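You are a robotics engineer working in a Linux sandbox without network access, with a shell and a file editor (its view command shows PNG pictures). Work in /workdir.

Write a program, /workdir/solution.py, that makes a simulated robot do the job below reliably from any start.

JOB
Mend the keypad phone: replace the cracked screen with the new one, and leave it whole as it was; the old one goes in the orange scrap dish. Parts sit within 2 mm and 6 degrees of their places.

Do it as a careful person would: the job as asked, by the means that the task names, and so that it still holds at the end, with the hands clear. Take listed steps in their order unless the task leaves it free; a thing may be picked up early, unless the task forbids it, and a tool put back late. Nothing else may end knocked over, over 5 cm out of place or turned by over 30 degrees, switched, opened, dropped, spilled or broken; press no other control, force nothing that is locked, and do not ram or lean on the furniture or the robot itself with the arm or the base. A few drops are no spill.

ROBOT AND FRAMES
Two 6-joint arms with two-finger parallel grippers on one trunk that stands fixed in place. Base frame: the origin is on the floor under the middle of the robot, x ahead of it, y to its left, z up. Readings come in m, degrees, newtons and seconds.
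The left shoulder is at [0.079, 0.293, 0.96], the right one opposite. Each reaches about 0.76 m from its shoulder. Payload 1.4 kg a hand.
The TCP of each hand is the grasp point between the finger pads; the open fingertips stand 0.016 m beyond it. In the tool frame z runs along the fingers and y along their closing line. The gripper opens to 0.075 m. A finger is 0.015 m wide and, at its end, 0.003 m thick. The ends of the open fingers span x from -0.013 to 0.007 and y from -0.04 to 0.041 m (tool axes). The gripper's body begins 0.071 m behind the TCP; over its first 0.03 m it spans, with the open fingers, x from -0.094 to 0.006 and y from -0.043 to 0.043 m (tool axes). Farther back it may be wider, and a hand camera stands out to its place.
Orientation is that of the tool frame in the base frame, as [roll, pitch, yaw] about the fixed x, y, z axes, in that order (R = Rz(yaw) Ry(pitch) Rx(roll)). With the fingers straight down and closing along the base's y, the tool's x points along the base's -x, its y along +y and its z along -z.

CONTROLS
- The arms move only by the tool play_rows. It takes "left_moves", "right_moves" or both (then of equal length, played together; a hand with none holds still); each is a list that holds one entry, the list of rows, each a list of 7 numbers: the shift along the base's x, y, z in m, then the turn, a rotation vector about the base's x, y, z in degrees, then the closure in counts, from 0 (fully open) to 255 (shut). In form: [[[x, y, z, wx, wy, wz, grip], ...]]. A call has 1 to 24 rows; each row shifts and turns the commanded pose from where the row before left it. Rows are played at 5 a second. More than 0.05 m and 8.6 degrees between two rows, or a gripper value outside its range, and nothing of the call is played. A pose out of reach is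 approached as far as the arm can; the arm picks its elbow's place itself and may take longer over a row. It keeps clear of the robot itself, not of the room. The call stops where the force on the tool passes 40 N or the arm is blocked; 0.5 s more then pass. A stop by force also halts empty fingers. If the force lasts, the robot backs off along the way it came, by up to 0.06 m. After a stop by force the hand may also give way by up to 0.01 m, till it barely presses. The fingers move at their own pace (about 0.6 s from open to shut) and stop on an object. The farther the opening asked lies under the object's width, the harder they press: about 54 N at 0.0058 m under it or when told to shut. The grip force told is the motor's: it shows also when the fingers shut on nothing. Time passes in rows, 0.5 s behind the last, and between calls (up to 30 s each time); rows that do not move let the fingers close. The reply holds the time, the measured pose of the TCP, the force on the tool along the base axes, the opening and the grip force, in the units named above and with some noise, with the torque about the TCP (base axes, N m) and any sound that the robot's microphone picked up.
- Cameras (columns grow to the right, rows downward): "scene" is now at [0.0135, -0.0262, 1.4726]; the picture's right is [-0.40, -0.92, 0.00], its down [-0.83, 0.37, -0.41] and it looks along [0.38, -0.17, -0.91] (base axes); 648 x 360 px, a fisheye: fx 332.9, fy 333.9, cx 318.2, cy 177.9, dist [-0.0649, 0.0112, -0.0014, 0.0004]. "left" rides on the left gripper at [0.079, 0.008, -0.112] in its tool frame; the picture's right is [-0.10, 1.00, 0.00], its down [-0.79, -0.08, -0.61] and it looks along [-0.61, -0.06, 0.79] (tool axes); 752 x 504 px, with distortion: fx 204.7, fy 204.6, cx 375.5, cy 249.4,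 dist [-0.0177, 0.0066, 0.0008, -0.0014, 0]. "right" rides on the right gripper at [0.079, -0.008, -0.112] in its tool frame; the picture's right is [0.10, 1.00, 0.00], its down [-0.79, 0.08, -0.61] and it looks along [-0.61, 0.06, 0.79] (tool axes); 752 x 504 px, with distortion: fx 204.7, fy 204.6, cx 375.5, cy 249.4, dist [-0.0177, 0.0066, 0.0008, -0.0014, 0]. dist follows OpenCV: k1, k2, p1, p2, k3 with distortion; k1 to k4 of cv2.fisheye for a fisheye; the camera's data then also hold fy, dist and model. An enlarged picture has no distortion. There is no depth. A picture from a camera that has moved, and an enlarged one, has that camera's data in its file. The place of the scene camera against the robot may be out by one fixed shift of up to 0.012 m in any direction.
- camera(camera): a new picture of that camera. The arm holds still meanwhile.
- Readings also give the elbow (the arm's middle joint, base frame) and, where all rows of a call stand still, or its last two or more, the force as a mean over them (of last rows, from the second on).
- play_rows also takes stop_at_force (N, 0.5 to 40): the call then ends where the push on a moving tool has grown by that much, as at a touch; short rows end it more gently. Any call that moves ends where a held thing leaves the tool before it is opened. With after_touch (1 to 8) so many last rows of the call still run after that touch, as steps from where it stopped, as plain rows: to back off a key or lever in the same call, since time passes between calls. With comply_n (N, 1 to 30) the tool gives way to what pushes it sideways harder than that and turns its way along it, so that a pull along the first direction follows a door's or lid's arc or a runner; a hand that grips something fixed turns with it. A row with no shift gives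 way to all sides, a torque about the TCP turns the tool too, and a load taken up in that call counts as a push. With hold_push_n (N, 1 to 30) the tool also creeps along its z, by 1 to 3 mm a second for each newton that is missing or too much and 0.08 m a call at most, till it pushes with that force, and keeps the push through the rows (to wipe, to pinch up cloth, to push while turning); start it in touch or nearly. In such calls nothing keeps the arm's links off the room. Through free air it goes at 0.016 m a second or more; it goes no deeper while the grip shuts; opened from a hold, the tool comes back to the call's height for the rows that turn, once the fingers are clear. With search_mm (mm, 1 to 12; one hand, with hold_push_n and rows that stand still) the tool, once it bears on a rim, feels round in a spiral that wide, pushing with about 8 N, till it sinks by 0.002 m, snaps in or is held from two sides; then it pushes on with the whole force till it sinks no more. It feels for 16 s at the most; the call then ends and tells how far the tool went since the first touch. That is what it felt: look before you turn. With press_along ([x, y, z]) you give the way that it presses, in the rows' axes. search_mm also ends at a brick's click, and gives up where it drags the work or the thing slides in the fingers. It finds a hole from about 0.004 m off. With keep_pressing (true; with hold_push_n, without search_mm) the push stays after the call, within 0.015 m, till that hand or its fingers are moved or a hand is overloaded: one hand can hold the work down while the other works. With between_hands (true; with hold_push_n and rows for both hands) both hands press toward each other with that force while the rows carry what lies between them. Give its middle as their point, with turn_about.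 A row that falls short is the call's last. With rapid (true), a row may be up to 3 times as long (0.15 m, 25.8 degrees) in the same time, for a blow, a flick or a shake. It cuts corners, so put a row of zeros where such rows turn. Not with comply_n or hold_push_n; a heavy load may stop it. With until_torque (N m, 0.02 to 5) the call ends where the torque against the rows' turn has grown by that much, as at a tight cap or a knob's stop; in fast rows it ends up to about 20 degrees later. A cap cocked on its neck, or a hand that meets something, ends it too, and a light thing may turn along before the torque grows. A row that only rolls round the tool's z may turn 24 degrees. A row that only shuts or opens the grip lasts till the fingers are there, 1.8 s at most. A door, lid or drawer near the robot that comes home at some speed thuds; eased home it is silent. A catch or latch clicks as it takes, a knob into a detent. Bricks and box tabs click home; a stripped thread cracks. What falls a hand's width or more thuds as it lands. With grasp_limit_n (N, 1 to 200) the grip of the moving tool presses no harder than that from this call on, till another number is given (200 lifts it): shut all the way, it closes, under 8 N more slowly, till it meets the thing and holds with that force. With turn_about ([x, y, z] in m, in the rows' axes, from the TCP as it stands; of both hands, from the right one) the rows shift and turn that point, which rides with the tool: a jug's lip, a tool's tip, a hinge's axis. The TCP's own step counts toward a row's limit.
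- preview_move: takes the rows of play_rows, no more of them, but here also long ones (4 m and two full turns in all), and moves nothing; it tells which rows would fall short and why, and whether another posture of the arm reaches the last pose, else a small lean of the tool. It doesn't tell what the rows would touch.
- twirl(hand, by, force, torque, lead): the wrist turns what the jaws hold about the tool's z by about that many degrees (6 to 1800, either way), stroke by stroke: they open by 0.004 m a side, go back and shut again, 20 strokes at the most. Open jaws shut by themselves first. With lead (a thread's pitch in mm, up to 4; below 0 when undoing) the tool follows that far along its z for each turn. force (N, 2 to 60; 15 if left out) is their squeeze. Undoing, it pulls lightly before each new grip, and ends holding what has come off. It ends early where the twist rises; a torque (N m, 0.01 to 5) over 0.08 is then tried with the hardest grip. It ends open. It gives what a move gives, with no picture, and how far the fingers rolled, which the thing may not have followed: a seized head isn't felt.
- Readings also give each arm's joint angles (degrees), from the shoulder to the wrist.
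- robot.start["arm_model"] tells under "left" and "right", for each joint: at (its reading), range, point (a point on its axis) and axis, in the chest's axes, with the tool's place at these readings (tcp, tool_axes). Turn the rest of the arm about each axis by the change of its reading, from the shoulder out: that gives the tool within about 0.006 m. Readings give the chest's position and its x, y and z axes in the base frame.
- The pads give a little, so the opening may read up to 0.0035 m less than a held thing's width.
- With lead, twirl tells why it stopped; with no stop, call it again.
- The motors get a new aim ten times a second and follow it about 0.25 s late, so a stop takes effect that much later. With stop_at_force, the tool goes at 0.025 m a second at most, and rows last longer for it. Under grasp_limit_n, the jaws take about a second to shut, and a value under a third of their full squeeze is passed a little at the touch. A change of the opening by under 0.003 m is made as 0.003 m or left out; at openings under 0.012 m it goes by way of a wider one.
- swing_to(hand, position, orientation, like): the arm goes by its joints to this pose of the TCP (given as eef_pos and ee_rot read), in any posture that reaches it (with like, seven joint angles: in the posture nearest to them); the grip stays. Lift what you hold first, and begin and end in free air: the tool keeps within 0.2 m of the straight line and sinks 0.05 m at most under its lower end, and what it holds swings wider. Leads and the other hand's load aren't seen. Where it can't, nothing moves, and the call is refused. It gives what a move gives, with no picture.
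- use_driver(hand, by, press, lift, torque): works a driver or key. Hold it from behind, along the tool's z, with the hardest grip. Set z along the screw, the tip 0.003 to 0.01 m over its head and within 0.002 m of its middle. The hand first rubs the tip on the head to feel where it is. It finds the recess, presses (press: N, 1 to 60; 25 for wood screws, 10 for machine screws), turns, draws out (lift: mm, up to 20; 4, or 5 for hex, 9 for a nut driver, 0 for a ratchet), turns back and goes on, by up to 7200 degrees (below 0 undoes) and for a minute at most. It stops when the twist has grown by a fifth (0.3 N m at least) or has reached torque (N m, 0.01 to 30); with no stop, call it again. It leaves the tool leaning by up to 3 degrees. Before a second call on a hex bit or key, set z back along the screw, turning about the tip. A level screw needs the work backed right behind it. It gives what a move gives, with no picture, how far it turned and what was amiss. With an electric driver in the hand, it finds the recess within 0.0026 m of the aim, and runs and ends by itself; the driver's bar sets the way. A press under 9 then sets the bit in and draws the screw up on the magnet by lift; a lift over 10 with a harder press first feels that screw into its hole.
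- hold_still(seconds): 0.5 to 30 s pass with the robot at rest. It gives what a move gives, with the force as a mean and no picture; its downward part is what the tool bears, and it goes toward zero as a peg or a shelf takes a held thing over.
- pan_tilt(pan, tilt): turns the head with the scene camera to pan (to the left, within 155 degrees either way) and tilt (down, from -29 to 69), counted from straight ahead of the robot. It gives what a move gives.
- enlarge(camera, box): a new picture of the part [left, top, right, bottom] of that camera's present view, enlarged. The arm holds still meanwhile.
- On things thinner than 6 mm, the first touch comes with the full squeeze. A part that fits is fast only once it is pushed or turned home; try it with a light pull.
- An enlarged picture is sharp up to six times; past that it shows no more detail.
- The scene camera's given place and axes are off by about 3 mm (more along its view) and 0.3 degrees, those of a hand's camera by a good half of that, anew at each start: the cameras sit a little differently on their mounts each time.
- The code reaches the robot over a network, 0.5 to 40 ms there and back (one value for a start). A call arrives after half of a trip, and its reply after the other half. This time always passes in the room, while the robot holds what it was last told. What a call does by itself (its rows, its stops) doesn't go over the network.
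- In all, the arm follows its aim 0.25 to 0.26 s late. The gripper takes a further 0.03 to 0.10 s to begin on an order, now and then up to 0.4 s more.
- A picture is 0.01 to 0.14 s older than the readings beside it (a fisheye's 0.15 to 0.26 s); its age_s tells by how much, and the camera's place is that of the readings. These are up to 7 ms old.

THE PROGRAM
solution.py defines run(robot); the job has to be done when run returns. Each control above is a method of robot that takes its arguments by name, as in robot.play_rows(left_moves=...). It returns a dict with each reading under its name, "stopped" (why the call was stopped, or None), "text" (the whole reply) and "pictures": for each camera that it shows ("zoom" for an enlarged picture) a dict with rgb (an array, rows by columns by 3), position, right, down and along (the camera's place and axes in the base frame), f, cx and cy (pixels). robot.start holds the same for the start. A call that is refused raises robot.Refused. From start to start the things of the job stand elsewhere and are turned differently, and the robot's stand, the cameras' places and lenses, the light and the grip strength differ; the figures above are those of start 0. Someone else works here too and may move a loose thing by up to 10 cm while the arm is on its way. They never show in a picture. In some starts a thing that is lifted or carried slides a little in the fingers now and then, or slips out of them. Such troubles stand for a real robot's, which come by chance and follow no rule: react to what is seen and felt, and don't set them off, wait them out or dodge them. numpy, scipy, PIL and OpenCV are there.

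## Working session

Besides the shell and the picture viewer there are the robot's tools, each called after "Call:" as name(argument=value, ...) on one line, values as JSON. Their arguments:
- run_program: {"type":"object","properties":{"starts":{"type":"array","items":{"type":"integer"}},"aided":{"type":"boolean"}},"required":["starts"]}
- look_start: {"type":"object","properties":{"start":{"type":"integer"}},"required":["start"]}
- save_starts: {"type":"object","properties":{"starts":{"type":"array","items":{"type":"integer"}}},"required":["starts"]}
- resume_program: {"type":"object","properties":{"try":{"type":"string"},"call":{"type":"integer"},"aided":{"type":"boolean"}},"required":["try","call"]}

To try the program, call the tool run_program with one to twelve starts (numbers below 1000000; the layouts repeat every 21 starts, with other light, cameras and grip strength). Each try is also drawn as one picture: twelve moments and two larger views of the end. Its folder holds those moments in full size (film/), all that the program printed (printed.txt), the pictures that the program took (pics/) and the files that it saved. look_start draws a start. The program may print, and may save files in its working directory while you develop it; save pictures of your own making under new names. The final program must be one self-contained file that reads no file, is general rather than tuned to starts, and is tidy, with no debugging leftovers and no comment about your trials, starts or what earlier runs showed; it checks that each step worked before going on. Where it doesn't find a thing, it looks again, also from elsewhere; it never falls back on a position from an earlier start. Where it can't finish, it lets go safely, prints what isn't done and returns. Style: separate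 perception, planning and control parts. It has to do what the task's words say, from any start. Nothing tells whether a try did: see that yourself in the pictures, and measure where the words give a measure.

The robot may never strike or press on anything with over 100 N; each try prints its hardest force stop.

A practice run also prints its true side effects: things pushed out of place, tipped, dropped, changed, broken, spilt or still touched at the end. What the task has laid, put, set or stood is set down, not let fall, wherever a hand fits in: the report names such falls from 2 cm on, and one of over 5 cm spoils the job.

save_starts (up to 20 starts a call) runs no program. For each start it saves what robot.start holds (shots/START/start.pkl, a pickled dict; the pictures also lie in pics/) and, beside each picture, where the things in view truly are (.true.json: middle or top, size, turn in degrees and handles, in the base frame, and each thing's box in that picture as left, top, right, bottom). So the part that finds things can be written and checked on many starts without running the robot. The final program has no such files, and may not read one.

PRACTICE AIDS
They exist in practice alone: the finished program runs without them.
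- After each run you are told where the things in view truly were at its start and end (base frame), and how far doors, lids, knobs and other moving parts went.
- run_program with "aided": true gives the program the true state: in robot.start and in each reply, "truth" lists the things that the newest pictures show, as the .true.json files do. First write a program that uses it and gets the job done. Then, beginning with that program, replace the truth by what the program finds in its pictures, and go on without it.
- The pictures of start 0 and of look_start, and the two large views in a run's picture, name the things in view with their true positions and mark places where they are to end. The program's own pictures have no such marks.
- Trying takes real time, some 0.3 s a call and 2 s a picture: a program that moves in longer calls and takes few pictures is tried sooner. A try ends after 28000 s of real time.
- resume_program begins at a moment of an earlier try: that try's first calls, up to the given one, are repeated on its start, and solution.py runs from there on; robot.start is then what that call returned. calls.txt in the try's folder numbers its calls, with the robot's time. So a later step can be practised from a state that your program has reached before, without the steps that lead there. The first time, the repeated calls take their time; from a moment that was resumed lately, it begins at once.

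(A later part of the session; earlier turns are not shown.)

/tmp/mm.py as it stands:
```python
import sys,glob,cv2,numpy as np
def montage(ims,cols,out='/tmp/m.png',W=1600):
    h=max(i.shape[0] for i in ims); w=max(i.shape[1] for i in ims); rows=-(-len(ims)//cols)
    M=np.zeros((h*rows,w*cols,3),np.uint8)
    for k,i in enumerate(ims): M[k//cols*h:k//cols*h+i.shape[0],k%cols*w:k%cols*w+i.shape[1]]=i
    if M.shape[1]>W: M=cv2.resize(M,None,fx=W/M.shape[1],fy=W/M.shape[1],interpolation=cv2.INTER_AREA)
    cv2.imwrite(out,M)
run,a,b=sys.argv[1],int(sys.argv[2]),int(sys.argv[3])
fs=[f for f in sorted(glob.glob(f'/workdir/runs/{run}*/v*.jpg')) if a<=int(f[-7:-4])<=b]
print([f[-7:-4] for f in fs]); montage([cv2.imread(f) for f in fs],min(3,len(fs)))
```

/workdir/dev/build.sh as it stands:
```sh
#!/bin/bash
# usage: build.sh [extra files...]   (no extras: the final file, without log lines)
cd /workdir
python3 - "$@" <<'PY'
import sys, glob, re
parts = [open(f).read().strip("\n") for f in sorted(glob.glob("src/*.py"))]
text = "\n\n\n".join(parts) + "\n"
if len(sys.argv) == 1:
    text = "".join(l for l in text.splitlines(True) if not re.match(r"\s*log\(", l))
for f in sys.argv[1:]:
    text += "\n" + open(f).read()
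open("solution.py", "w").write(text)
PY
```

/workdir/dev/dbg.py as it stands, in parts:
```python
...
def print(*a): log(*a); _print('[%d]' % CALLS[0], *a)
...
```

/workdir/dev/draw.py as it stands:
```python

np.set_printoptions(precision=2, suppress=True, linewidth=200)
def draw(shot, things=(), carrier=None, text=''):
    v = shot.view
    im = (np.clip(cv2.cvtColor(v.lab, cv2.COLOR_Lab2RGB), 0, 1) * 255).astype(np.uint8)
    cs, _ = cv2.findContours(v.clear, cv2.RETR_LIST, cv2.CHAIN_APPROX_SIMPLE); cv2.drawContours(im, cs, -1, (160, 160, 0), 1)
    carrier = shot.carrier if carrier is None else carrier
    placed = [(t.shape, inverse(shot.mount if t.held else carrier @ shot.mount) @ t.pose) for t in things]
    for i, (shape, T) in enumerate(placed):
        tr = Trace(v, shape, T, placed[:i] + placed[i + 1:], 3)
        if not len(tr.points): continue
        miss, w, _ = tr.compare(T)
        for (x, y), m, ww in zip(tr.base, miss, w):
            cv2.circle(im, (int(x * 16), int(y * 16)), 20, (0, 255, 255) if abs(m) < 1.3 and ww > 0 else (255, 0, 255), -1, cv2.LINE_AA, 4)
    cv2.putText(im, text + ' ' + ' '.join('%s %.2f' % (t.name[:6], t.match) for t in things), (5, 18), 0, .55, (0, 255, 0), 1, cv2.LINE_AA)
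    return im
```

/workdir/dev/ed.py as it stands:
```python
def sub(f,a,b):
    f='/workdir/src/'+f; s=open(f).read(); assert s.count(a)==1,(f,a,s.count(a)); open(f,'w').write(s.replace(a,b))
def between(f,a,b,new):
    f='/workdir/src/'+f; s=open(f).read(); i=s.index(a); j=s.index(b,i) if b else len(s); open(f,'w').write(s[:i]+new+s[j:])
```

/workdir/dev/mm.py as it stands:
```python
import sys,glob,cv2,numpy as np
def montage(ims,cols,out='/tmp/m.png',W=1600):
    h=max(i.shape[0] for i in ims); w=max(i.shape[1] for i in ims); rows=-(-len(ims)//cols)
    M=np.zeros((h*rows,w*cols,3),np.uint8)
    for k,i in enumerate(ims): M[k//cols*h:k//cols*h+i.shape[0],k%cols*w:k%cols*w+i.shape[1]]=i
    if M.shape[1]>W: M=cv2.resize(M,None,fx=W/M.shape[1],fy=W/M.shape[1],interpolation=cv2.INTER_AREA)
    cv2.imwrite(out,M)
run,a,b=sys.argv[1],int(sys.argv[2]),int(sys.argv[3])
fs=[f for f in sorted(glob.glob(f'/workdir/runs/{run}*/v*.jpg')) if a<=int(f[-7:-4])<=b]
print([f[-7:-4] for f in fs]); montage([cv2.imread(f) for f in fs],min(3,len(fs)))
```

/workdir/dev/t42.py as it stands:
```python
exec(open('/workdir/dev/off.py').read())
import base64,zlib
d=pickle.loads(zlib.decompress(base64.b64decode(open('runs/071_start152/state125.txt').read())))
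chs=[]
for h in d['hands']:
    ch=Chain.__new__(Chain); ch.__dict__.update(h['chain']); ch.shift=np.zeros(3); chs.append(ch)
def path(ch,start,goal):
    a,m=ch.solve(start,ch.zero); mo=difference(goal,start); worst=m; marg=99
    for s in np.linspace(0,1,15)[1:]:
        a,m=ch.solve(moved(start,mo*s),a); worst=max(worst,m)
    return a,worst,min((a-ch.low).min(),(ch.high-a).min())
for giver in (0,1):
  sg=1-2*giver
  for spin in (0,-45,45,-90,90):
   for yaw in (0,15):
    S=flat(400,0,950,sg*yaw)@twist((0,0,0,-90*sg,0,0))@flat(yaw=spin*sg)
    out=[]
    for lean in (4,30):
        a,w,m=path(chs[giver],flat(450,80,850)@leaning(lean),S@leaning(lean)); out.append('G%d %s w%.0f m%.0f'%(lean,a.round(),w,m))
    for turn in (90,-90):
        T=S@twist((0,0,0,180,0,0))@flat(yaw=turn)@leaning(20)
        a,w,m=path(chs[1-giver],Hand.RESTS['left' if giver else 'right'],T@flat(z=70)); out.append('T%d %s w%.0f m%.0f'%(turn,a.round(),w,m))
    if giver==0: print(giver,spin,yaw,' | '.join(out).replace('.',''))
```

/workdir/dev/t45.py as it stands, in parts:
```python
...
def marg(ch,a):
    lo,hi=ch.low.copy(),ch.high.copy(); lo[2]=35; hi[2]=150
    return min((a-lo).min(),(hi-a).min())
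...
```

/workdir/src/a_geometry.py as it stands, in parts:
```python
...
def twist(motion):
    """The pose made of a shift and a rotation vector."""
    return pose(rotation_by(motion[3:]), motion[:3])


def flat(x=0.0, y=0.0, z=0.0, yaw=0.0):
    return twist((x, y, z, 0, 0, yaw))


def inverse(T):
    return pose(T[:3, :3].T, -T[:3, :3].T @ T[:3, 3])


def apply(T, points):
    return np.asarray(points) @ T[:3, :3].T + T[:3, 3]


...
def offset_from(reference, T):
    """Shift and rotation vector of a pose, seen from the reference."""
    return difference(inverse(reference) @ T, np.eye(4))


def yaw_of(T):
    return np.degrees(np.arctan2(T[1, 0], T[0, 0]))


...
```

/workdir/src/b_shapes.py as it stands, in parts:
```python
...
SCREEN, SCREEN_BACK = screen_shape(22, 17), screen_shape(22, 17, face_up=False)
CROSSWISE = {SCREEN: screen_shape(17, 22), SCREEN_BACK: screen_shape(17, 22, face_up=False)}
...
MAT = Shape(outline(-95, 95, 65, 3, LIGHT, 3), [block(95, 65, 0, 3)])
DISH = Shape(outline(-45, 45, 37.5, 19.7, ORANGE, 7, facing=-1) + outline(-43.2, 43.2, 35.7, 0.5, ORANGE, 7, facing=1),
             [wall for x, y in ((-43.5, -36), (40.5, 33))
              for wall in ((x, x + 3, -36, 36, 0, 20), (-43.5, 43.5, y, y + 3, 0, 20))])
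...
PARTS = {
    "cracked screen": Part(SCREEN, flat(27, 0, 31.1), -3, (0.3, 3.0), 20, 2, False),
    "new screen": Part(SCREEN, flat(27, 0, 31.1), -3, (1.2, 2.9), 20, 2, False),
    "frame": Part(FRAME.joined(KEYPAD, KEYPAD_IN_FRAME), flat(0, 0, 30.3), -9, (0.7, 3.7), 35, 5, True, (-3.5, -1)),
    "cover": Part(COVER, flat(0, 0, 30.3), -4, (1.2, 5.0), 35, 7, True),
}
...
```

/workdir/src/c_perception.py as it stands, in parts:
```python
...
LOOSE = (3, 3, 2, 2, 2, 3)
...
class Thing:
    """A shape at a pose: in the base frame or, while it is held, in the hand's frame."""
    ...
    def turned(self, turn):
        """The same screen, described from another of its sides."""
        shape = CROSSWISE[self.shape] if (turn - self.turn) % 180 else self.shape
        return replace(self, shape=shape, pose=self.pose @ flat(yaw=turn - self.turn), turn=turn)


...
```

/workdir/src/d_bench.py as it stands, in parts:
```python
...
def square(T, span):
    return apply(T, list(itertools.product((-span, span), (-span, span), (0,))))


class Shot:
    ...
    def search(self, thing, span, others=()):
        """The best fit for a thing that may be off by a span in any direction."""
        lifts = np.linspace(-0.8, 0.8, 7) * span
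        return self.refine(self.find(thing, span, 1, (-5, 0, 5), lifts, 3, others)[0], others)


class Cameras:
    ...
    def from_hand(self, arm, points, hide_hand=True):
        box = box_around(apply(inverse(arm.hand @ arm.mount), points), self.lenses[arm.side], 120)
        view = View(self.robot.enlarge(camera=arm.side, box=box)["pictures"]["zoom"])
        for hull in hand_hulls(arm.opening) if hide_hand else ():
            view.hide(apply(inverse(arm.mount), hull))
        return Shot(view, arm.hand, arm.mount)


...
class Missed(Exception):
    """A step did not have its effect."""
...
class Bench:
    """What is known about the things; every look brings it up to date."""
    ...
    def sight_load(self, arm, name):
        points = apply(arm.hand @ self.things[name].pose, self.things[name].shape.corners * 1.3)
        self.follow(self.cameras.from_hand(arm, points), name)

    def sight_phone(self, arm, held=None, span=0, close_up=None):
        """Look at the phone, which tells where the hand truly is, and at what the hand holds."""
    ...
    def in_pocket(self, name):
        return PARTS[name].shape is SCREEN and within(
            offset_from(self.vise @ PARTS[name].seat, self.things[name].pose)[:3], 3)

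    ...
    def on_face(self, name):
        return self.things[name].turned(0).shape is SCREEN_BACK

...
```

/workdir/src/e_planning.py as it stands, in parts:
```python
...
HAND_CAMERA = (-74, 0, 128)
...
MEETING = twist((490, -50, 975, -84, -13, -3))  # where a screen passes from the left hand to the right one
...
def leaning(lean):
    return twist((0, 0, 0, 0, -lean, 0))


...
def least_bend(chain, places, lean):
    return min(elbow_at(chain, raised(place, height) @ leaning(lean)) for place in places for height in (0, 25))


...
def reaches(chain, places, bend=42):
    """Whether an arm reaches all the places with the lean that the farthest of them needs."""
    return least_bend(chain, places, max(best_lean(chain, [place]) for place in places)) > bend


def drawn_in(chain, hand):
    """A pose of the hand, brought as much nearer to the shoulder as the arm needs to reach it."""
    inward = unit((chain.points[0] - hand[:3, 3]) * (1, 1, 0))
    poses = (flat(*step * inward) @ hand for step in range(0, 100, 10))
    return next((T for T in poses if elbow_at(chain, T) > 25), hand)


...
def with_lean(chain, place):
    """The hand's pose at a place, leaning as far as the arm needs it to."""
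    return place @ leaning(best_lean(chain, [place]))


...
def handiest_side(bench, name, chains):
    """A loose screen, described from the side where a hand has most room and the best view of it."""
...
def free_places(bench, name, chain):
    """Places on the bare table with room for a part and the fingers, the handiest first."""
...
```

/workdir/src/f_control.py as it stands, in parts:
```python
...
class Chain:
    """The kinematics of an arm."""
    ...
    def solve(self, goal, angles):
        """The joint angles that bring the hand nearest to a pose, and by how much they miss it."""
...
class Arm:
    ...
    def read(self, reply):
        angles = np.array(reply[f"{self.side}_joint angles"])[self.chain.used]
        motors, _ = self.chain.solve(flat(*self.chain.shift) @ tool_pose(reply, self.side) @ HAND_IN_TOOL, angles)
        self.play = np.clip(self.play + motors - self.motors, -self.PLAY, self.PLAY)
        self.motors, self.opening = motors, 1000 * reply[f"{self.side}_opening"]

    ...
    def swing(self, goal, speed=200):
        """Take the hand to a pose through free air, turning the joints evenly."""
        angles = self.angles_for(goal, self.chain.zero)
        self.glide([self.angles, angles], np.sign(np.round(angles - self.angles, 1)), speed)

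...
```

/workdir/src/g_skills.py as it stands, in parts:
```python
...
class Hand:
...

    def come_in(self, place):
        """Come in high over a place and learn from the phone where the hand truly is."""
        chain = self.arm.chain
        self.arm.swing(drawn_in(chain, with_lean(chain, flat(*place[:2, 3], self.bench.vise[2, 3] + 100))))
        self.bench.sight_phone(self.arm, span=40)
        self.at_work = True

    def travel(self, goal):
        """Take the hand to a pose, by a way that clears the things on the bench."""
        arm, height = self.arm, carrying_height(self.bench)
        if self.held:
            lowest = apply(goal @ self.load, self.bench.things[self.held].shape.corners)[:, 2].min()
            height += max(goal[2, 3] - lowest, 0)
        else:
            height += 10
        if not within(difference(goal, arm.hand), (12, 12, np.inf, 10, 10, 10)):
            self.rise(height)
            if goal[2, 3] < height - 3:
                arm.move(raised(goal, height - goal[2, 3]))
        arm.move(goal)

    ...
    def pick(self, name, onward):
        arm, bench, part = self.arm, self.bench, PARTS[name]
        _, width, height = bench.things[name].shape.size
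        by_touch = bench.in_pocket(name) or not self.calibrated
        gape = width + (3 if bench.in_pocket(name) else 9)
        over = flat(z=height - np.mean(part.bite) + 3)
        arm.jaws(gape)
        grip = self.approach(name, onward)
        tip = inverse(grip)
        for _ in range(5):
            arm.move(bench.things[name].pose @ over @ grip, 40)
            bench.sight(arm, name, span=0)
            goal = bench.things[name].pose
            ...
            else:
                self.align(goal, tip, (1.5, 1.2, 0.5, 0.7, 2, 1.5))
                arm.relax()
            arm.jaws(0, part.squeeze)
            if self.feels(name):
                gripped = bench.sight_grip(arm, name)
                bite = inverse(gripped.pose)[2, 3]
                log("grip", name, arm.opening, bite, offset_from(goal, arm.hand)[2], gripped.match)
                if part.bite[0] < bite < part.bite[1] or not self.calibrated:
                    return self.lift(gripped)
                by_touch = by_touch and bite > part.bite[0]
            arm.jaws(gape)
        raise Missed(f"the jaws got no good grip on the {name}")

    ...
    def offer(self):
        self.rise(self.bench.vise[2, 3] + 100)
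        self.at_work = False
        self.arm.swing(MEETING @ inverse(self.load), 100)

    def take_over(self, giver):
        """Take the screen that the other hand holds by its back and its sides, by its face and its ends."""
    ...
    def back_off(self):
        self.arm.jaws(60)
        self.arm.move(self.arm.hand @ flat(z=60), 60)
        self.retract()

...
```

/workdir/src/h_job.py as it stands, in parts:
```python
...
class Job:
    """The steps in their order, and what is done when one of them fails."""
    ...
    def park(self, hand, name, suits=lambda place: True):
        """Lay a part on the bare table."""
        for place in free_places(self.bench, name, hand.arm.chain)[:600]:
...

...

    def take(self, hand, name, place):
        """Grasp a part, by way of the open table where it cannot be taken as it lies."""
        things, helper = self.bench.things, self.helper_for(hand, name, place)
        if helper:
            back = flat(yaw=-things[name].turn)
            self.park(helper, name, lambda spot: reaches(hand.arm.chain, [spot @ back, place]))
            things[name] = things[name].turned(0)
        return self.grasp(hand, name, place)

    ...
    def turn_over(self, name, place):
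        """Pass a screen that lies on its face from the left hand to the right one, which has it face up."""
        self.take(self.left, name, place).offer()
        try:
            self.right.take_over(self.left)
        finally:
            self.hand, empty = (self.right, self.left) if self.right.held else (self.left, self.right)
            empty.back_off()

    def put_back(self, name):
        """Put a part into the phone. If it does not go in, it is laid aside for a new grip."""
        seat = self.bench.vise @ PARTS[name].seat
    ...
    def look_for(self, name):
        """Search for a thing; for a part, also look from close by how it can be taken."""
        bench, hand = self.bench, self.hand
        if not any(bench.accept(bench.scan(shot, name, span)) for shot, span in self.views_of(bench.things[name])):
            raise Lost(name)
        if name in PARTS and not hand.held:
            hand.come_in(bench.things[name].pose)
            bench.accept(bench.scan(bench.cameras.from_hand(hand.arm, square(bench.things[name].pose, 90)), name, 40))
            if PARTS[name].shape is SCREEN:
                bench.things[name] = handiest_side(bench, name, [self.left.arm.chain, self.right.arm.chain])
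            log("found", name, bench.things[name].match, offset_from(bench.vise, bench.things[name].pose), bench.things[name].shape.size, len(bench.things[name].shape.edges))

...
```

View /workdir/runs/076_start8/film.png

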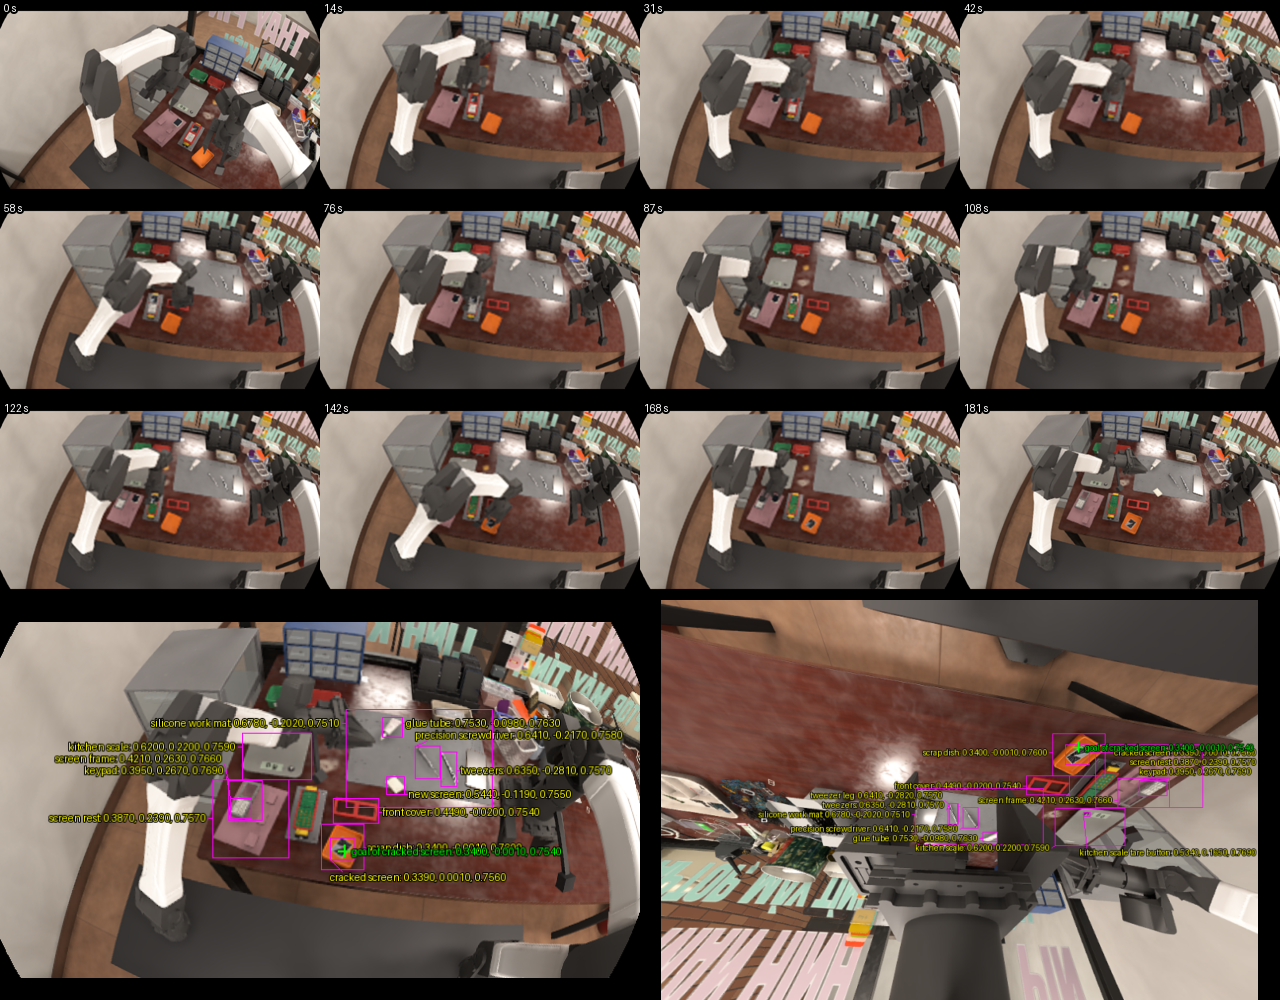

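```bash
cd /workdir; awk '/put in the new/{f=1} f' runs/075_start17/log.txt | grep -v "  end" | cut -c1-150; cat > dev/t49.py <<'E'
exec(open('/workdir/dev/off.py').read())
import base64,zlib
def load_state(f):
    d=pickle.loads(zlib.decompress(base64.b64decode(open(f).read()))); chs=[]
    for h in d['hands']:
        ch=Chain.__new__(Chain); ch.__dict__.update(h['chain']); chs.append(ch)
    b=Bench.__new__(Bench); b.__dict__.update(d['bench']['rest']); shapes=dict(mat=MAT,dish=DISH,**{k:p.shape for k,p in PARTS.items()})
    b.things={k:Thing(k,shapes[k],p,LOOSE,h,m) for k,(p,h,m) in d['bench']['things'].items()}
    return b,chs
if __name__=='__main__':
    b,(L,R)=load_state('runs/075_start12/state139.txt'); t=b.things['new screen']; t.shape=CROSSWISE[SCREEN]
    print(offset_from(t.pose,np.eye(4)))
    P=free_places(b,'new screen',R); print(len(P)); seat=b.vise@PARTS['new screen'].seat
    import collections; c=collections.Counter()
    for i,p in enumerate(P[::4]):
        k=(round(yaw_of(p)/45)*45,reaches(R,[p]),reaches(L,[p@flat(yaw=-90),seat]),least_bend(R,[p@inverse(t.pose)],0)>30); c[k]+=1
        if all(k[1:]): print(4*i,p[:3,3],k)
    print(c)
E
python3 dev/t49.py | sed 's/np.True_/T/g; s/np.False_/F/g' | tail -20; python3 dev/mm.py 075_start17 188 201
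```

```text
[128] == put in the new screen None
[144] grip new screen 32.9 2.84 3.98 0.86
[148] Trouble: stopped in row 9 (left hand): the held thing left the tool; the commanded pose is now the measured one.
[157] sides [[0, 500], [503, 503], [3, 503], [503, 503]]
[157] found new screen 0.95 [77.19 67.67  1.83  0.24  0.42 -0.02] [44. 34.  4.] 14
[157] == put in the new screen None
[178] grip new screen 32.9 4.09 3.1 0.78
[185] grip new screen 32.9 2.89 2.56 0.86
[200] taken 0.6 [ 0.38 -1.73 -0.76 -0.04 -0.17  0.18]
[204] Trouble: the other hand got no grip on the new screen.
[205] == put in the new screen 341.8
[209] Trouble: stopped in row 12 (left hand): the held thing left the tool; the commanded pose is now the measured one.
[218] sides [[500, 0], [503, 3], [503, 503], [503, 3]]
[218] found new screen 0.94 [  43.16 -142.81    2.38   -0.45   -0.13  -60.73] [44. 34.  4.] 14
[218] == put in the new screen None
[233] grip new screen 33.2 2.15 1.62 0.92
[242] touch new screen [-0.61 -0.36  3.79  0.08  0.28  0.14]
[263] grip new screen 32.9 1.99 2.93 0.76
[278] taken 43.1 [-1.03  1.65 -1.62  0.49  0.23  0.32]
[292] touch new screen [ 2.32 -1.15  4.03 -0.23 -0.19  0.32]
[296] FACE DOWN
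[296] Trouble: the new screen is not where it was expected.
[303] sides [[0, 0], [503, 3], [503, 503], [503, 3]]
[303] found new screen 0.86 [ 40.38 -95.23   1.2   -0.16  -0.02 -43.87] [44. 34.  4.] 9
[303] == put in the new screen None
[319] grip new screen 32.9 1.0 0.44 0.82
[329] grip new screen 32.9 3.5 1.3 0.73
[339] grip new screen 32.9 3.57 1.4 0.74
[349] grip new screen 32.9 3.41 3.83 0.91
[359] grip new screen 32.9 3.77 4.5 0.9
[360] Trouble: the jaws got no good grip on the new screen.
[362] == put in the new screen 648.6
[374] grip new screen 32.9 2.85 1.68 0.73
[378] Trouble: stopped in row 23 (left hand): the held thing left the tool; the commanded pose is now the measured one.
[384] Trouble: the new screen is not where it was expected.
[400] sides [[500, 0], [503, 3], [503, 503], [503, 503]]
[400] found new screen 0.82 [ 67.69 -58.08   5.44  11.15   1.17 -13.61] [44. 34.  4.] 9
[401] Not done: put in the new screen; press the frame back on; press the cover back on; see the keypad in its place.
[401] cpu 115.97
[ -4.15  -0.76  -1.47  -0.37 -27.25  -0.3 ]
1106
936 [310.86  59.93 759.31] (45, T, T, T)
Counter({(0, False, T, False): 96, (45, False, False, False): 77, (90, T, False, T): 75, (45, T, T, False): 16, (0, T, T, False): 9, (45, F, T, False): 3, (45, T, T, T): 1})
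['194', '196', '198']
```

View /tmp/m.png

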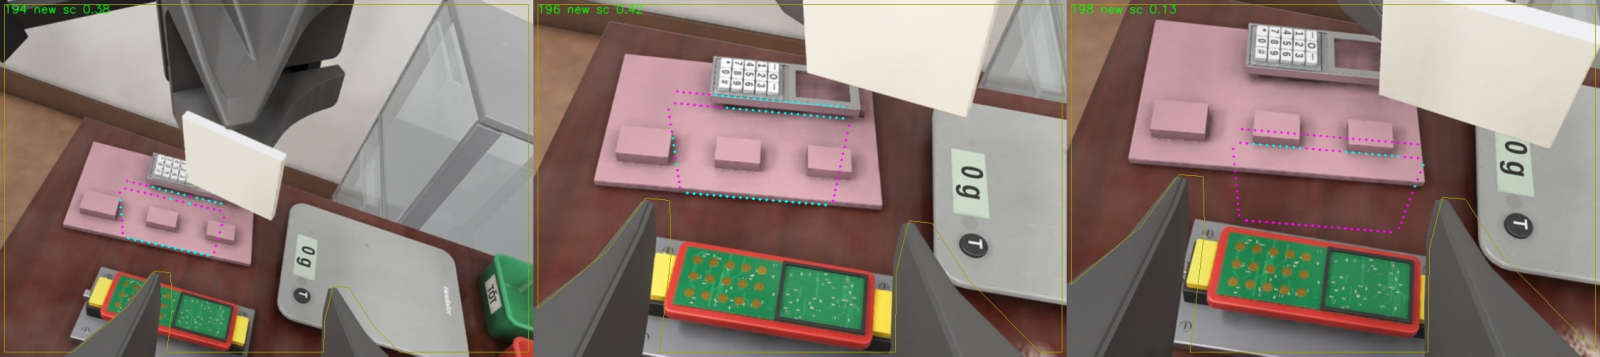

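```bash
cd /workdir; python3 - <<'E'
import cv2,numpy as np
exec(open('dev/mm.py').read().split('run,a,b')[0])
import glob
fs=['runs/075_start17/v%03d.jpg'%k for k in (312,319,322,329,339,349,374)]+['runs/075_start5/v173.jpg']
fs=[f for f in fs if glob.glob(f)]
print(fs); montage([cv2.imread(f) for f in fs],3)
E
sed -n '/\[303\] == /,/\[340\]/p' runs/075_start17/log.txt; ls runs/075_start17/v3* | tr '\n' ' ' | sed 's#runs/075_start17/##g'
```

```text
['runs/075_start17/v312.jpg', 'runs/075_start17/v319.jpg', 'runs/075_start17/v322.jpg', 'runs/075_start17/v329.jpg', 'runs/075_start17/v339.jpg', 'runs/075_start17/v349.jpg', 'runs/075_start17/v374.jpg', 'runs/075_start5/v173.jpg']
[303] == put in the new screen None
[304]   end right 366.76 1.92
[305]   end left 515.62 4.4
[308]   end left 45.22 0.7
[309]   end left 27.31 3.93
[311]   end left 19.11 2.93
[313]   end left 8.64 1.7
[314]   end left 1.68 1.67
[315]   end left 2.06 1.05
[316]   end left 1.24 1.39
[319] grip new screen 32.9 1.0 0.44 0.82
[321]   end left 5.39 6.78
[323]   end left 3.67 1.89
[324]   end left 1.19 1.76
[325]   end left 2.47 1.7
[326]   end left 2.19 1.7
[329] grip new screen 32.9 3.5 1.3 0.73
[331]   end left 6.03 3.85
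[333]   end left 2.94 1.97
[334]   end left 2.64 1.31
[335]   end left 1.1 0.95
[336]   end left 0.97 1.34
[339] grip new screen 32.9 3.57 1.4 0.74
[341]   end left 6.0 3.9
[343]   end left 2.39 0.69
[344]   end left 1.15 1.75
[345]   end left 2.7 1.58
[346]   end left 2.05 0.94
[349] grip new screen 32.9 3.41 3.83 0.91
[351]   end left 4.53 4.95
[353]   end left 9.69 2.95
[354]   end left 2.98 2.09
[355]   end left 2.1 1.5
[356]   end left 1.34 1.41
[359] grip new screen 32.9 3.77 4.5 0.9
[360] Trouble: the jaws got no good grip on the new screen.
[362]   end left 46.37 2.16
[362] == put in the new screen 648.6
[364]   end left 15.78 1.19
[366]   end left 22.7 1.6
[368]   end left 3.85 0.73
[369]   end left 1.08 1.46
[370]   end left 2.33 2.83
[371]   end left 3.01 0.63
[374] grip new screen 32.9 2.85 1.68 0.73
[377]   end left 86.51 2.8
[378] Trouble: stopped in row 23 (left hand): the held thing left the tool; the commanded pose is now the measured one.
[380]   end left 200.61 1.07
[382]   end left 52.08 4.0
[383]   end left 35.65 3.69
[384] Trouble: the new screen is not where it was expected.
[387]   end left 35.44 1.41
[388]   end left 51.84 2.61
[390]   end left 367.59 2.88
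[398]   end left 501.44 6.44
[400] sides [[500, 0], [503, 3], [503, 503], [503, 503]]
[400] found new screen 0.82 [ 67.69 -58.08   5.44  11.15   1.17 -13.61] [44. 34.  4.] 9
[401]   end left 498.2 1.93
[401] Not done: put in the new screen; press the frame back on; press the cover back on; see the keypad in its place.
[401] cpu 115.97
v300.jpg v302.jpg v303.jpg v306.jpg v310.jpg v312.jpg v319.jpg v322.jpg v329.jpg v332.jpg v339.jpg v342.jpg v349.jpg v352.jpg v359.jpg v365.jpg v367.jpg v374.jpg v376.jpg v381.jpg v384.jpg v389.jpg v393.jpg v396.jpg v397.jpg v399.jpg 
```

View /tmp/m.png

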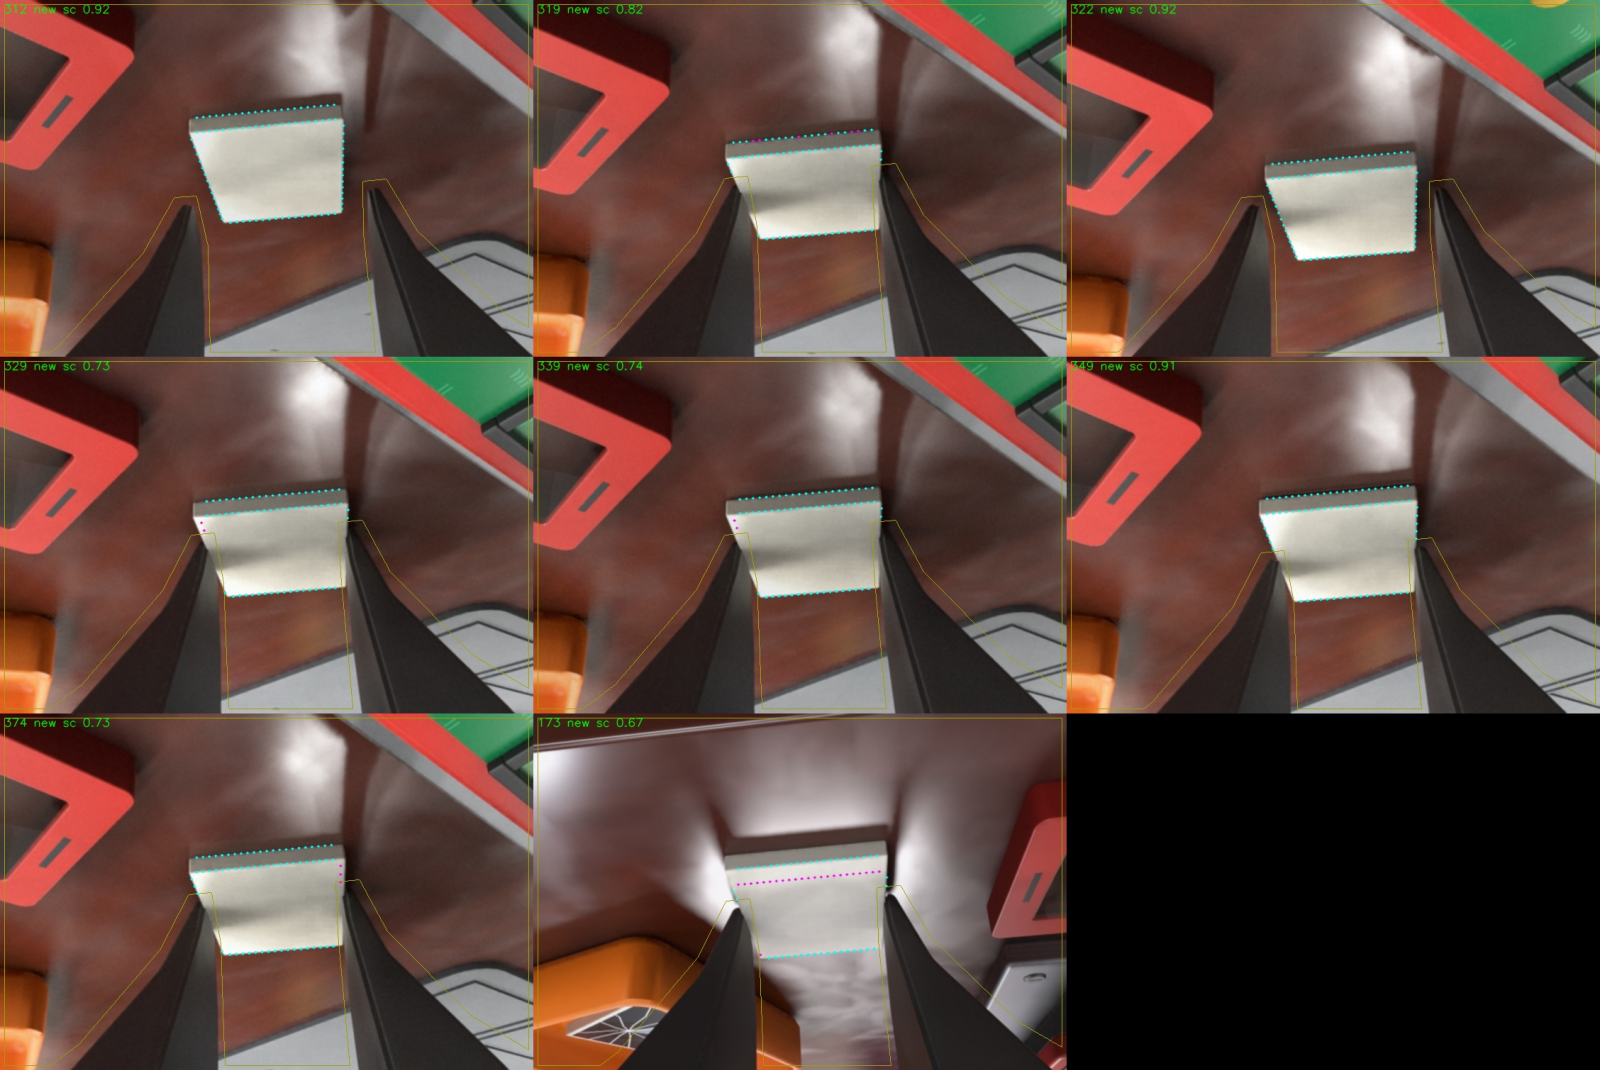

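```bash
cd /workdir; cat > dev/t50.py <<'E'
__name__='x'
exec(open('/workdir/dev/t45.py').read())
from scipy.optimize import differential_evolution
def poses(p):
    S=twist((p[0],p[1],Z,*p[2:5])); T=S@twist((0,0,4,0,180,0))@flat(yaw=90); G=flat(-5,0,-1)@leaning(p[5])
    return [(L,S@leaning(4)),(L,S@leaning(32)),(R,T@G),(R,T@flat(z=65)@G),(L,S@leaning(32)@flat(z=60))]
def mg(ch,T):
    a,m=ch.solve(T,np.array((20,40,100,0,40,80.))); return marg(ch,a)-m,a
def cost(p): return -min(mg(c,T)[0] for c,T in poses(p))
Z=float(sys.argv[1])
r=differential_evolution(cost,[(420,520),(-90,60),(-100,-65),(-35,15),(-25,25),(10,float(sys.argv[2]))],maxiter=25,popsize=8,seed=1,polish=False)
print(Z,r.x,r.fun)
for c,T in poses(r.x): print(mg(c,T),apply(T,(0,0,200)),apply(T,HAND_CAMERA),apply(T,(100,0,90)))
E
(timeout 560 python3 dev/t50.py 900 27 > /tmp/a.txt & timeout 560 python3 dev/t50.py 920 18 > /tmp/b.txt; wait); cat /tmp/a.txt /tmp/b.txt | sed 's/np.float64//g; s/array//g'
```

```text
900.0 [499.55 -88.72 -83.82   1.08   1.77  26.93] -18.87769543501233
((26.310167957749663), ([ 23.29,  59.76,  82.53, -38.95,  28.31,  79.6 ])) [484.4 109.5 921.9] [416.11  32.31 915.8 ] [592.39   8.37 907.44]
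((26.928422453437403), ([ 28.63,  48.4 , 109.73, -61.07,  61.36,  84.87])) [392.6  78.9 921.6] [368.62 -21.03 911.6 ] [535.86  40.2  912.73]
((18.87769543501233), ([ 3.67, 49.6 , 86.25, 37.73, 20.88, 98.8 ])) [ 503.71 -271.28  976.33] [ 504.2  -177.72 1020.  ] [ 498.87 -203.89  843.91]
((19.53436576641837), ([-4.69, 56.54, 74.99, 63.69, 21.53, 75.63])) [ 504.1  -335.9   969.34] [ 504.6  -242.35 1013.01] [ 499.26 -268.51  836.92]
((19.98883459144466), ([ 24.36,  41.06, 124.34, -68.01,  57.12,  84.24])) [360.51 129.18 928.09] [336.53  29.26 918.08] [503.77  90.48 919.21]
920.0 [474.19 -89.6  -91.02   8.54   8.6   17.93] -14.835066372041329
((16.046248017999524), ([ 24.48,  59.96,  90.88, -61.99,  28.57, 101.95])) [459.94 109.88 918.11] [392.59  33.02 932.84] [565.72   6.98 900.16]
((20.538489736842976), ([ 30.11,  45.28, 116.01, -66.04,  61.84,  97.46])) [369.65  80.13 936.16] [345.76 -20.08 943.08] [510.28  39.62 910.06]
((16.107408918160807), ([  3.8 ,  44.63,  91.79,  43.21,  18.9 , 101.89])) [ 487.27 -273.32  989.57] [ 496.12 -180.96 1034.85] [ 462.71 -202.41  861.24]
((15.601539616000432), ([-5.1 , 51.4 , 80.22, 72.4 , 20.77, 76.02])) [ 487.45 -338.3   991.04] [ 496.3  -245.94 1036.33] [ 462.89 -267.4   862.71]
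((14.835066372041329), ([ 25.66,  38.53, 130.13, -73.16,  57.41,  96.98])) [338.28 131.05 941.  ] [314.4   30.84 947.92] [478.92  90.54 914.91]
```

```bash
cd /workdir; cat > /tmp/e.py <<'E'
exec(open('/workdir/dev/ed.py').read())
between('g_skills.py','    def come_in(self, place):','    def travel','''    def come_in(self, place):
        """Come in high over a place, or as near it as the phone stays in view, and learn where the hand truly is."""
        chain, vise = self.arm.chain, self.bench.vise
        x, y = vise[:2, 3] + np.clip(place[:2, 3] - vise[:2, 3], -150, (60, 150))
        self.arm.swing(drawn_in(chain, with_lean(chain, flat(x, y, vise[2, 3] + 100))))
        self.bench.sight_phone(self.arm, self.held, span=40)
        self.at_work = True

''')
sub('e_planning.py','for step in range(0, 100, 10))','for step in range(0, 200, 10))')
sub('g_skills.py','''        by_touch = bench.in_pocket(name) or not self.calibrated
''','''        roughly = bench.on_face(name) or not self.calibrated
        by_touch = roughly or bench.in_pocket(name)
''')
sub('g_skills.py','''                if part.bite[0] < bite < part.bite[1] or not self.calibrated:
''','''                if roughly or part.bite[0] < bite < part.bite[1]:
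''')
sub('g_skills.py','''        self.arm.swing(MEETING @ inverse(self.load), 100)
''','''        self.arm.swing(MEETING @ inverse(self.load), 100)
        self.bench.sight_load(self.arm, self.held)
''')
sub('h_job.py','''        """Pass a screen that lies on its face from the left hand to the right one, which has it face up."""''',
'''        """Pass a screen that lies on its face from the left hand to the right one, which lays it face up."""''')
sub('h_job.py','''            empty.back_off()
''','''            empty.back_off()
        self.park(self.right, name)
        self.choose_side(name)
''')
sub('h_job.py','''            if PARTS[name].shape is SCREEN:
                bench.things[name] = handiest_side(bench, name, [self.left.arm.chain, self.right.arm.chain])
''','''            self.choose_side(name)
''')
sub('h_job.py','''    def take(self, hand, name, place):''','''    def choose_side(self, name):
        if PARTS[name].shape is SCREEN:
            self.bench.things[name] = handiest_side(self.bench, name, [self.left.arm.chain, self.right.arm.chain])

    def take(self, hand, name, place):''')
E
python3 /tmp/e.py
cat > dev/flip.py <<'E'

_pb = Job.put_back
_done = []
def _put_back(self, name):
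    if name == 'new screen' and not _done and not self.bench.on_face(name):
        so = Bench.sight_offer
        def so2(bench, arm, screen, span):
            screen = replace(screen, shape=CROSSWISE[SCREEN_BACK])
            shot = bench.cameras.from_hand(arm, np.r_[square(screen.pose, 22 + span), square(arm.hand, 30)])
            fit = shot.search(screen, span)
            if fit.match < 0.55: raise Missed('hook: not seen')
            return fit
        Bench.sight_offer = so2
        seat = self.bench.vise @ PARTS[name].seat
        try: self.turn_over(name, seat)
        finally: Bench.sight_offer = so
        _done.append(1)
        self.bench.things[name] = replace(self.bench.things[name].turned(0), shape=SCREEN)
        print('FACE DOWN')
        try: self.look_for(name)
        finally: print('on face', self.bench.on_face(name))
    _done.append(1) if name == 'new screen' else None
    _pb(self, name)
Job.put_back = _put_back
E
sed -n '/def on_face/,/^$/p' src/d_bench.py; dev/build.sh dev/draw.py dev/dbg.py dev/flip.py; python3 -c "import solution"
```

```text
    def on_face(self, name):
        return self.things[name].turned(0).shape is SCREEN_BACK
```

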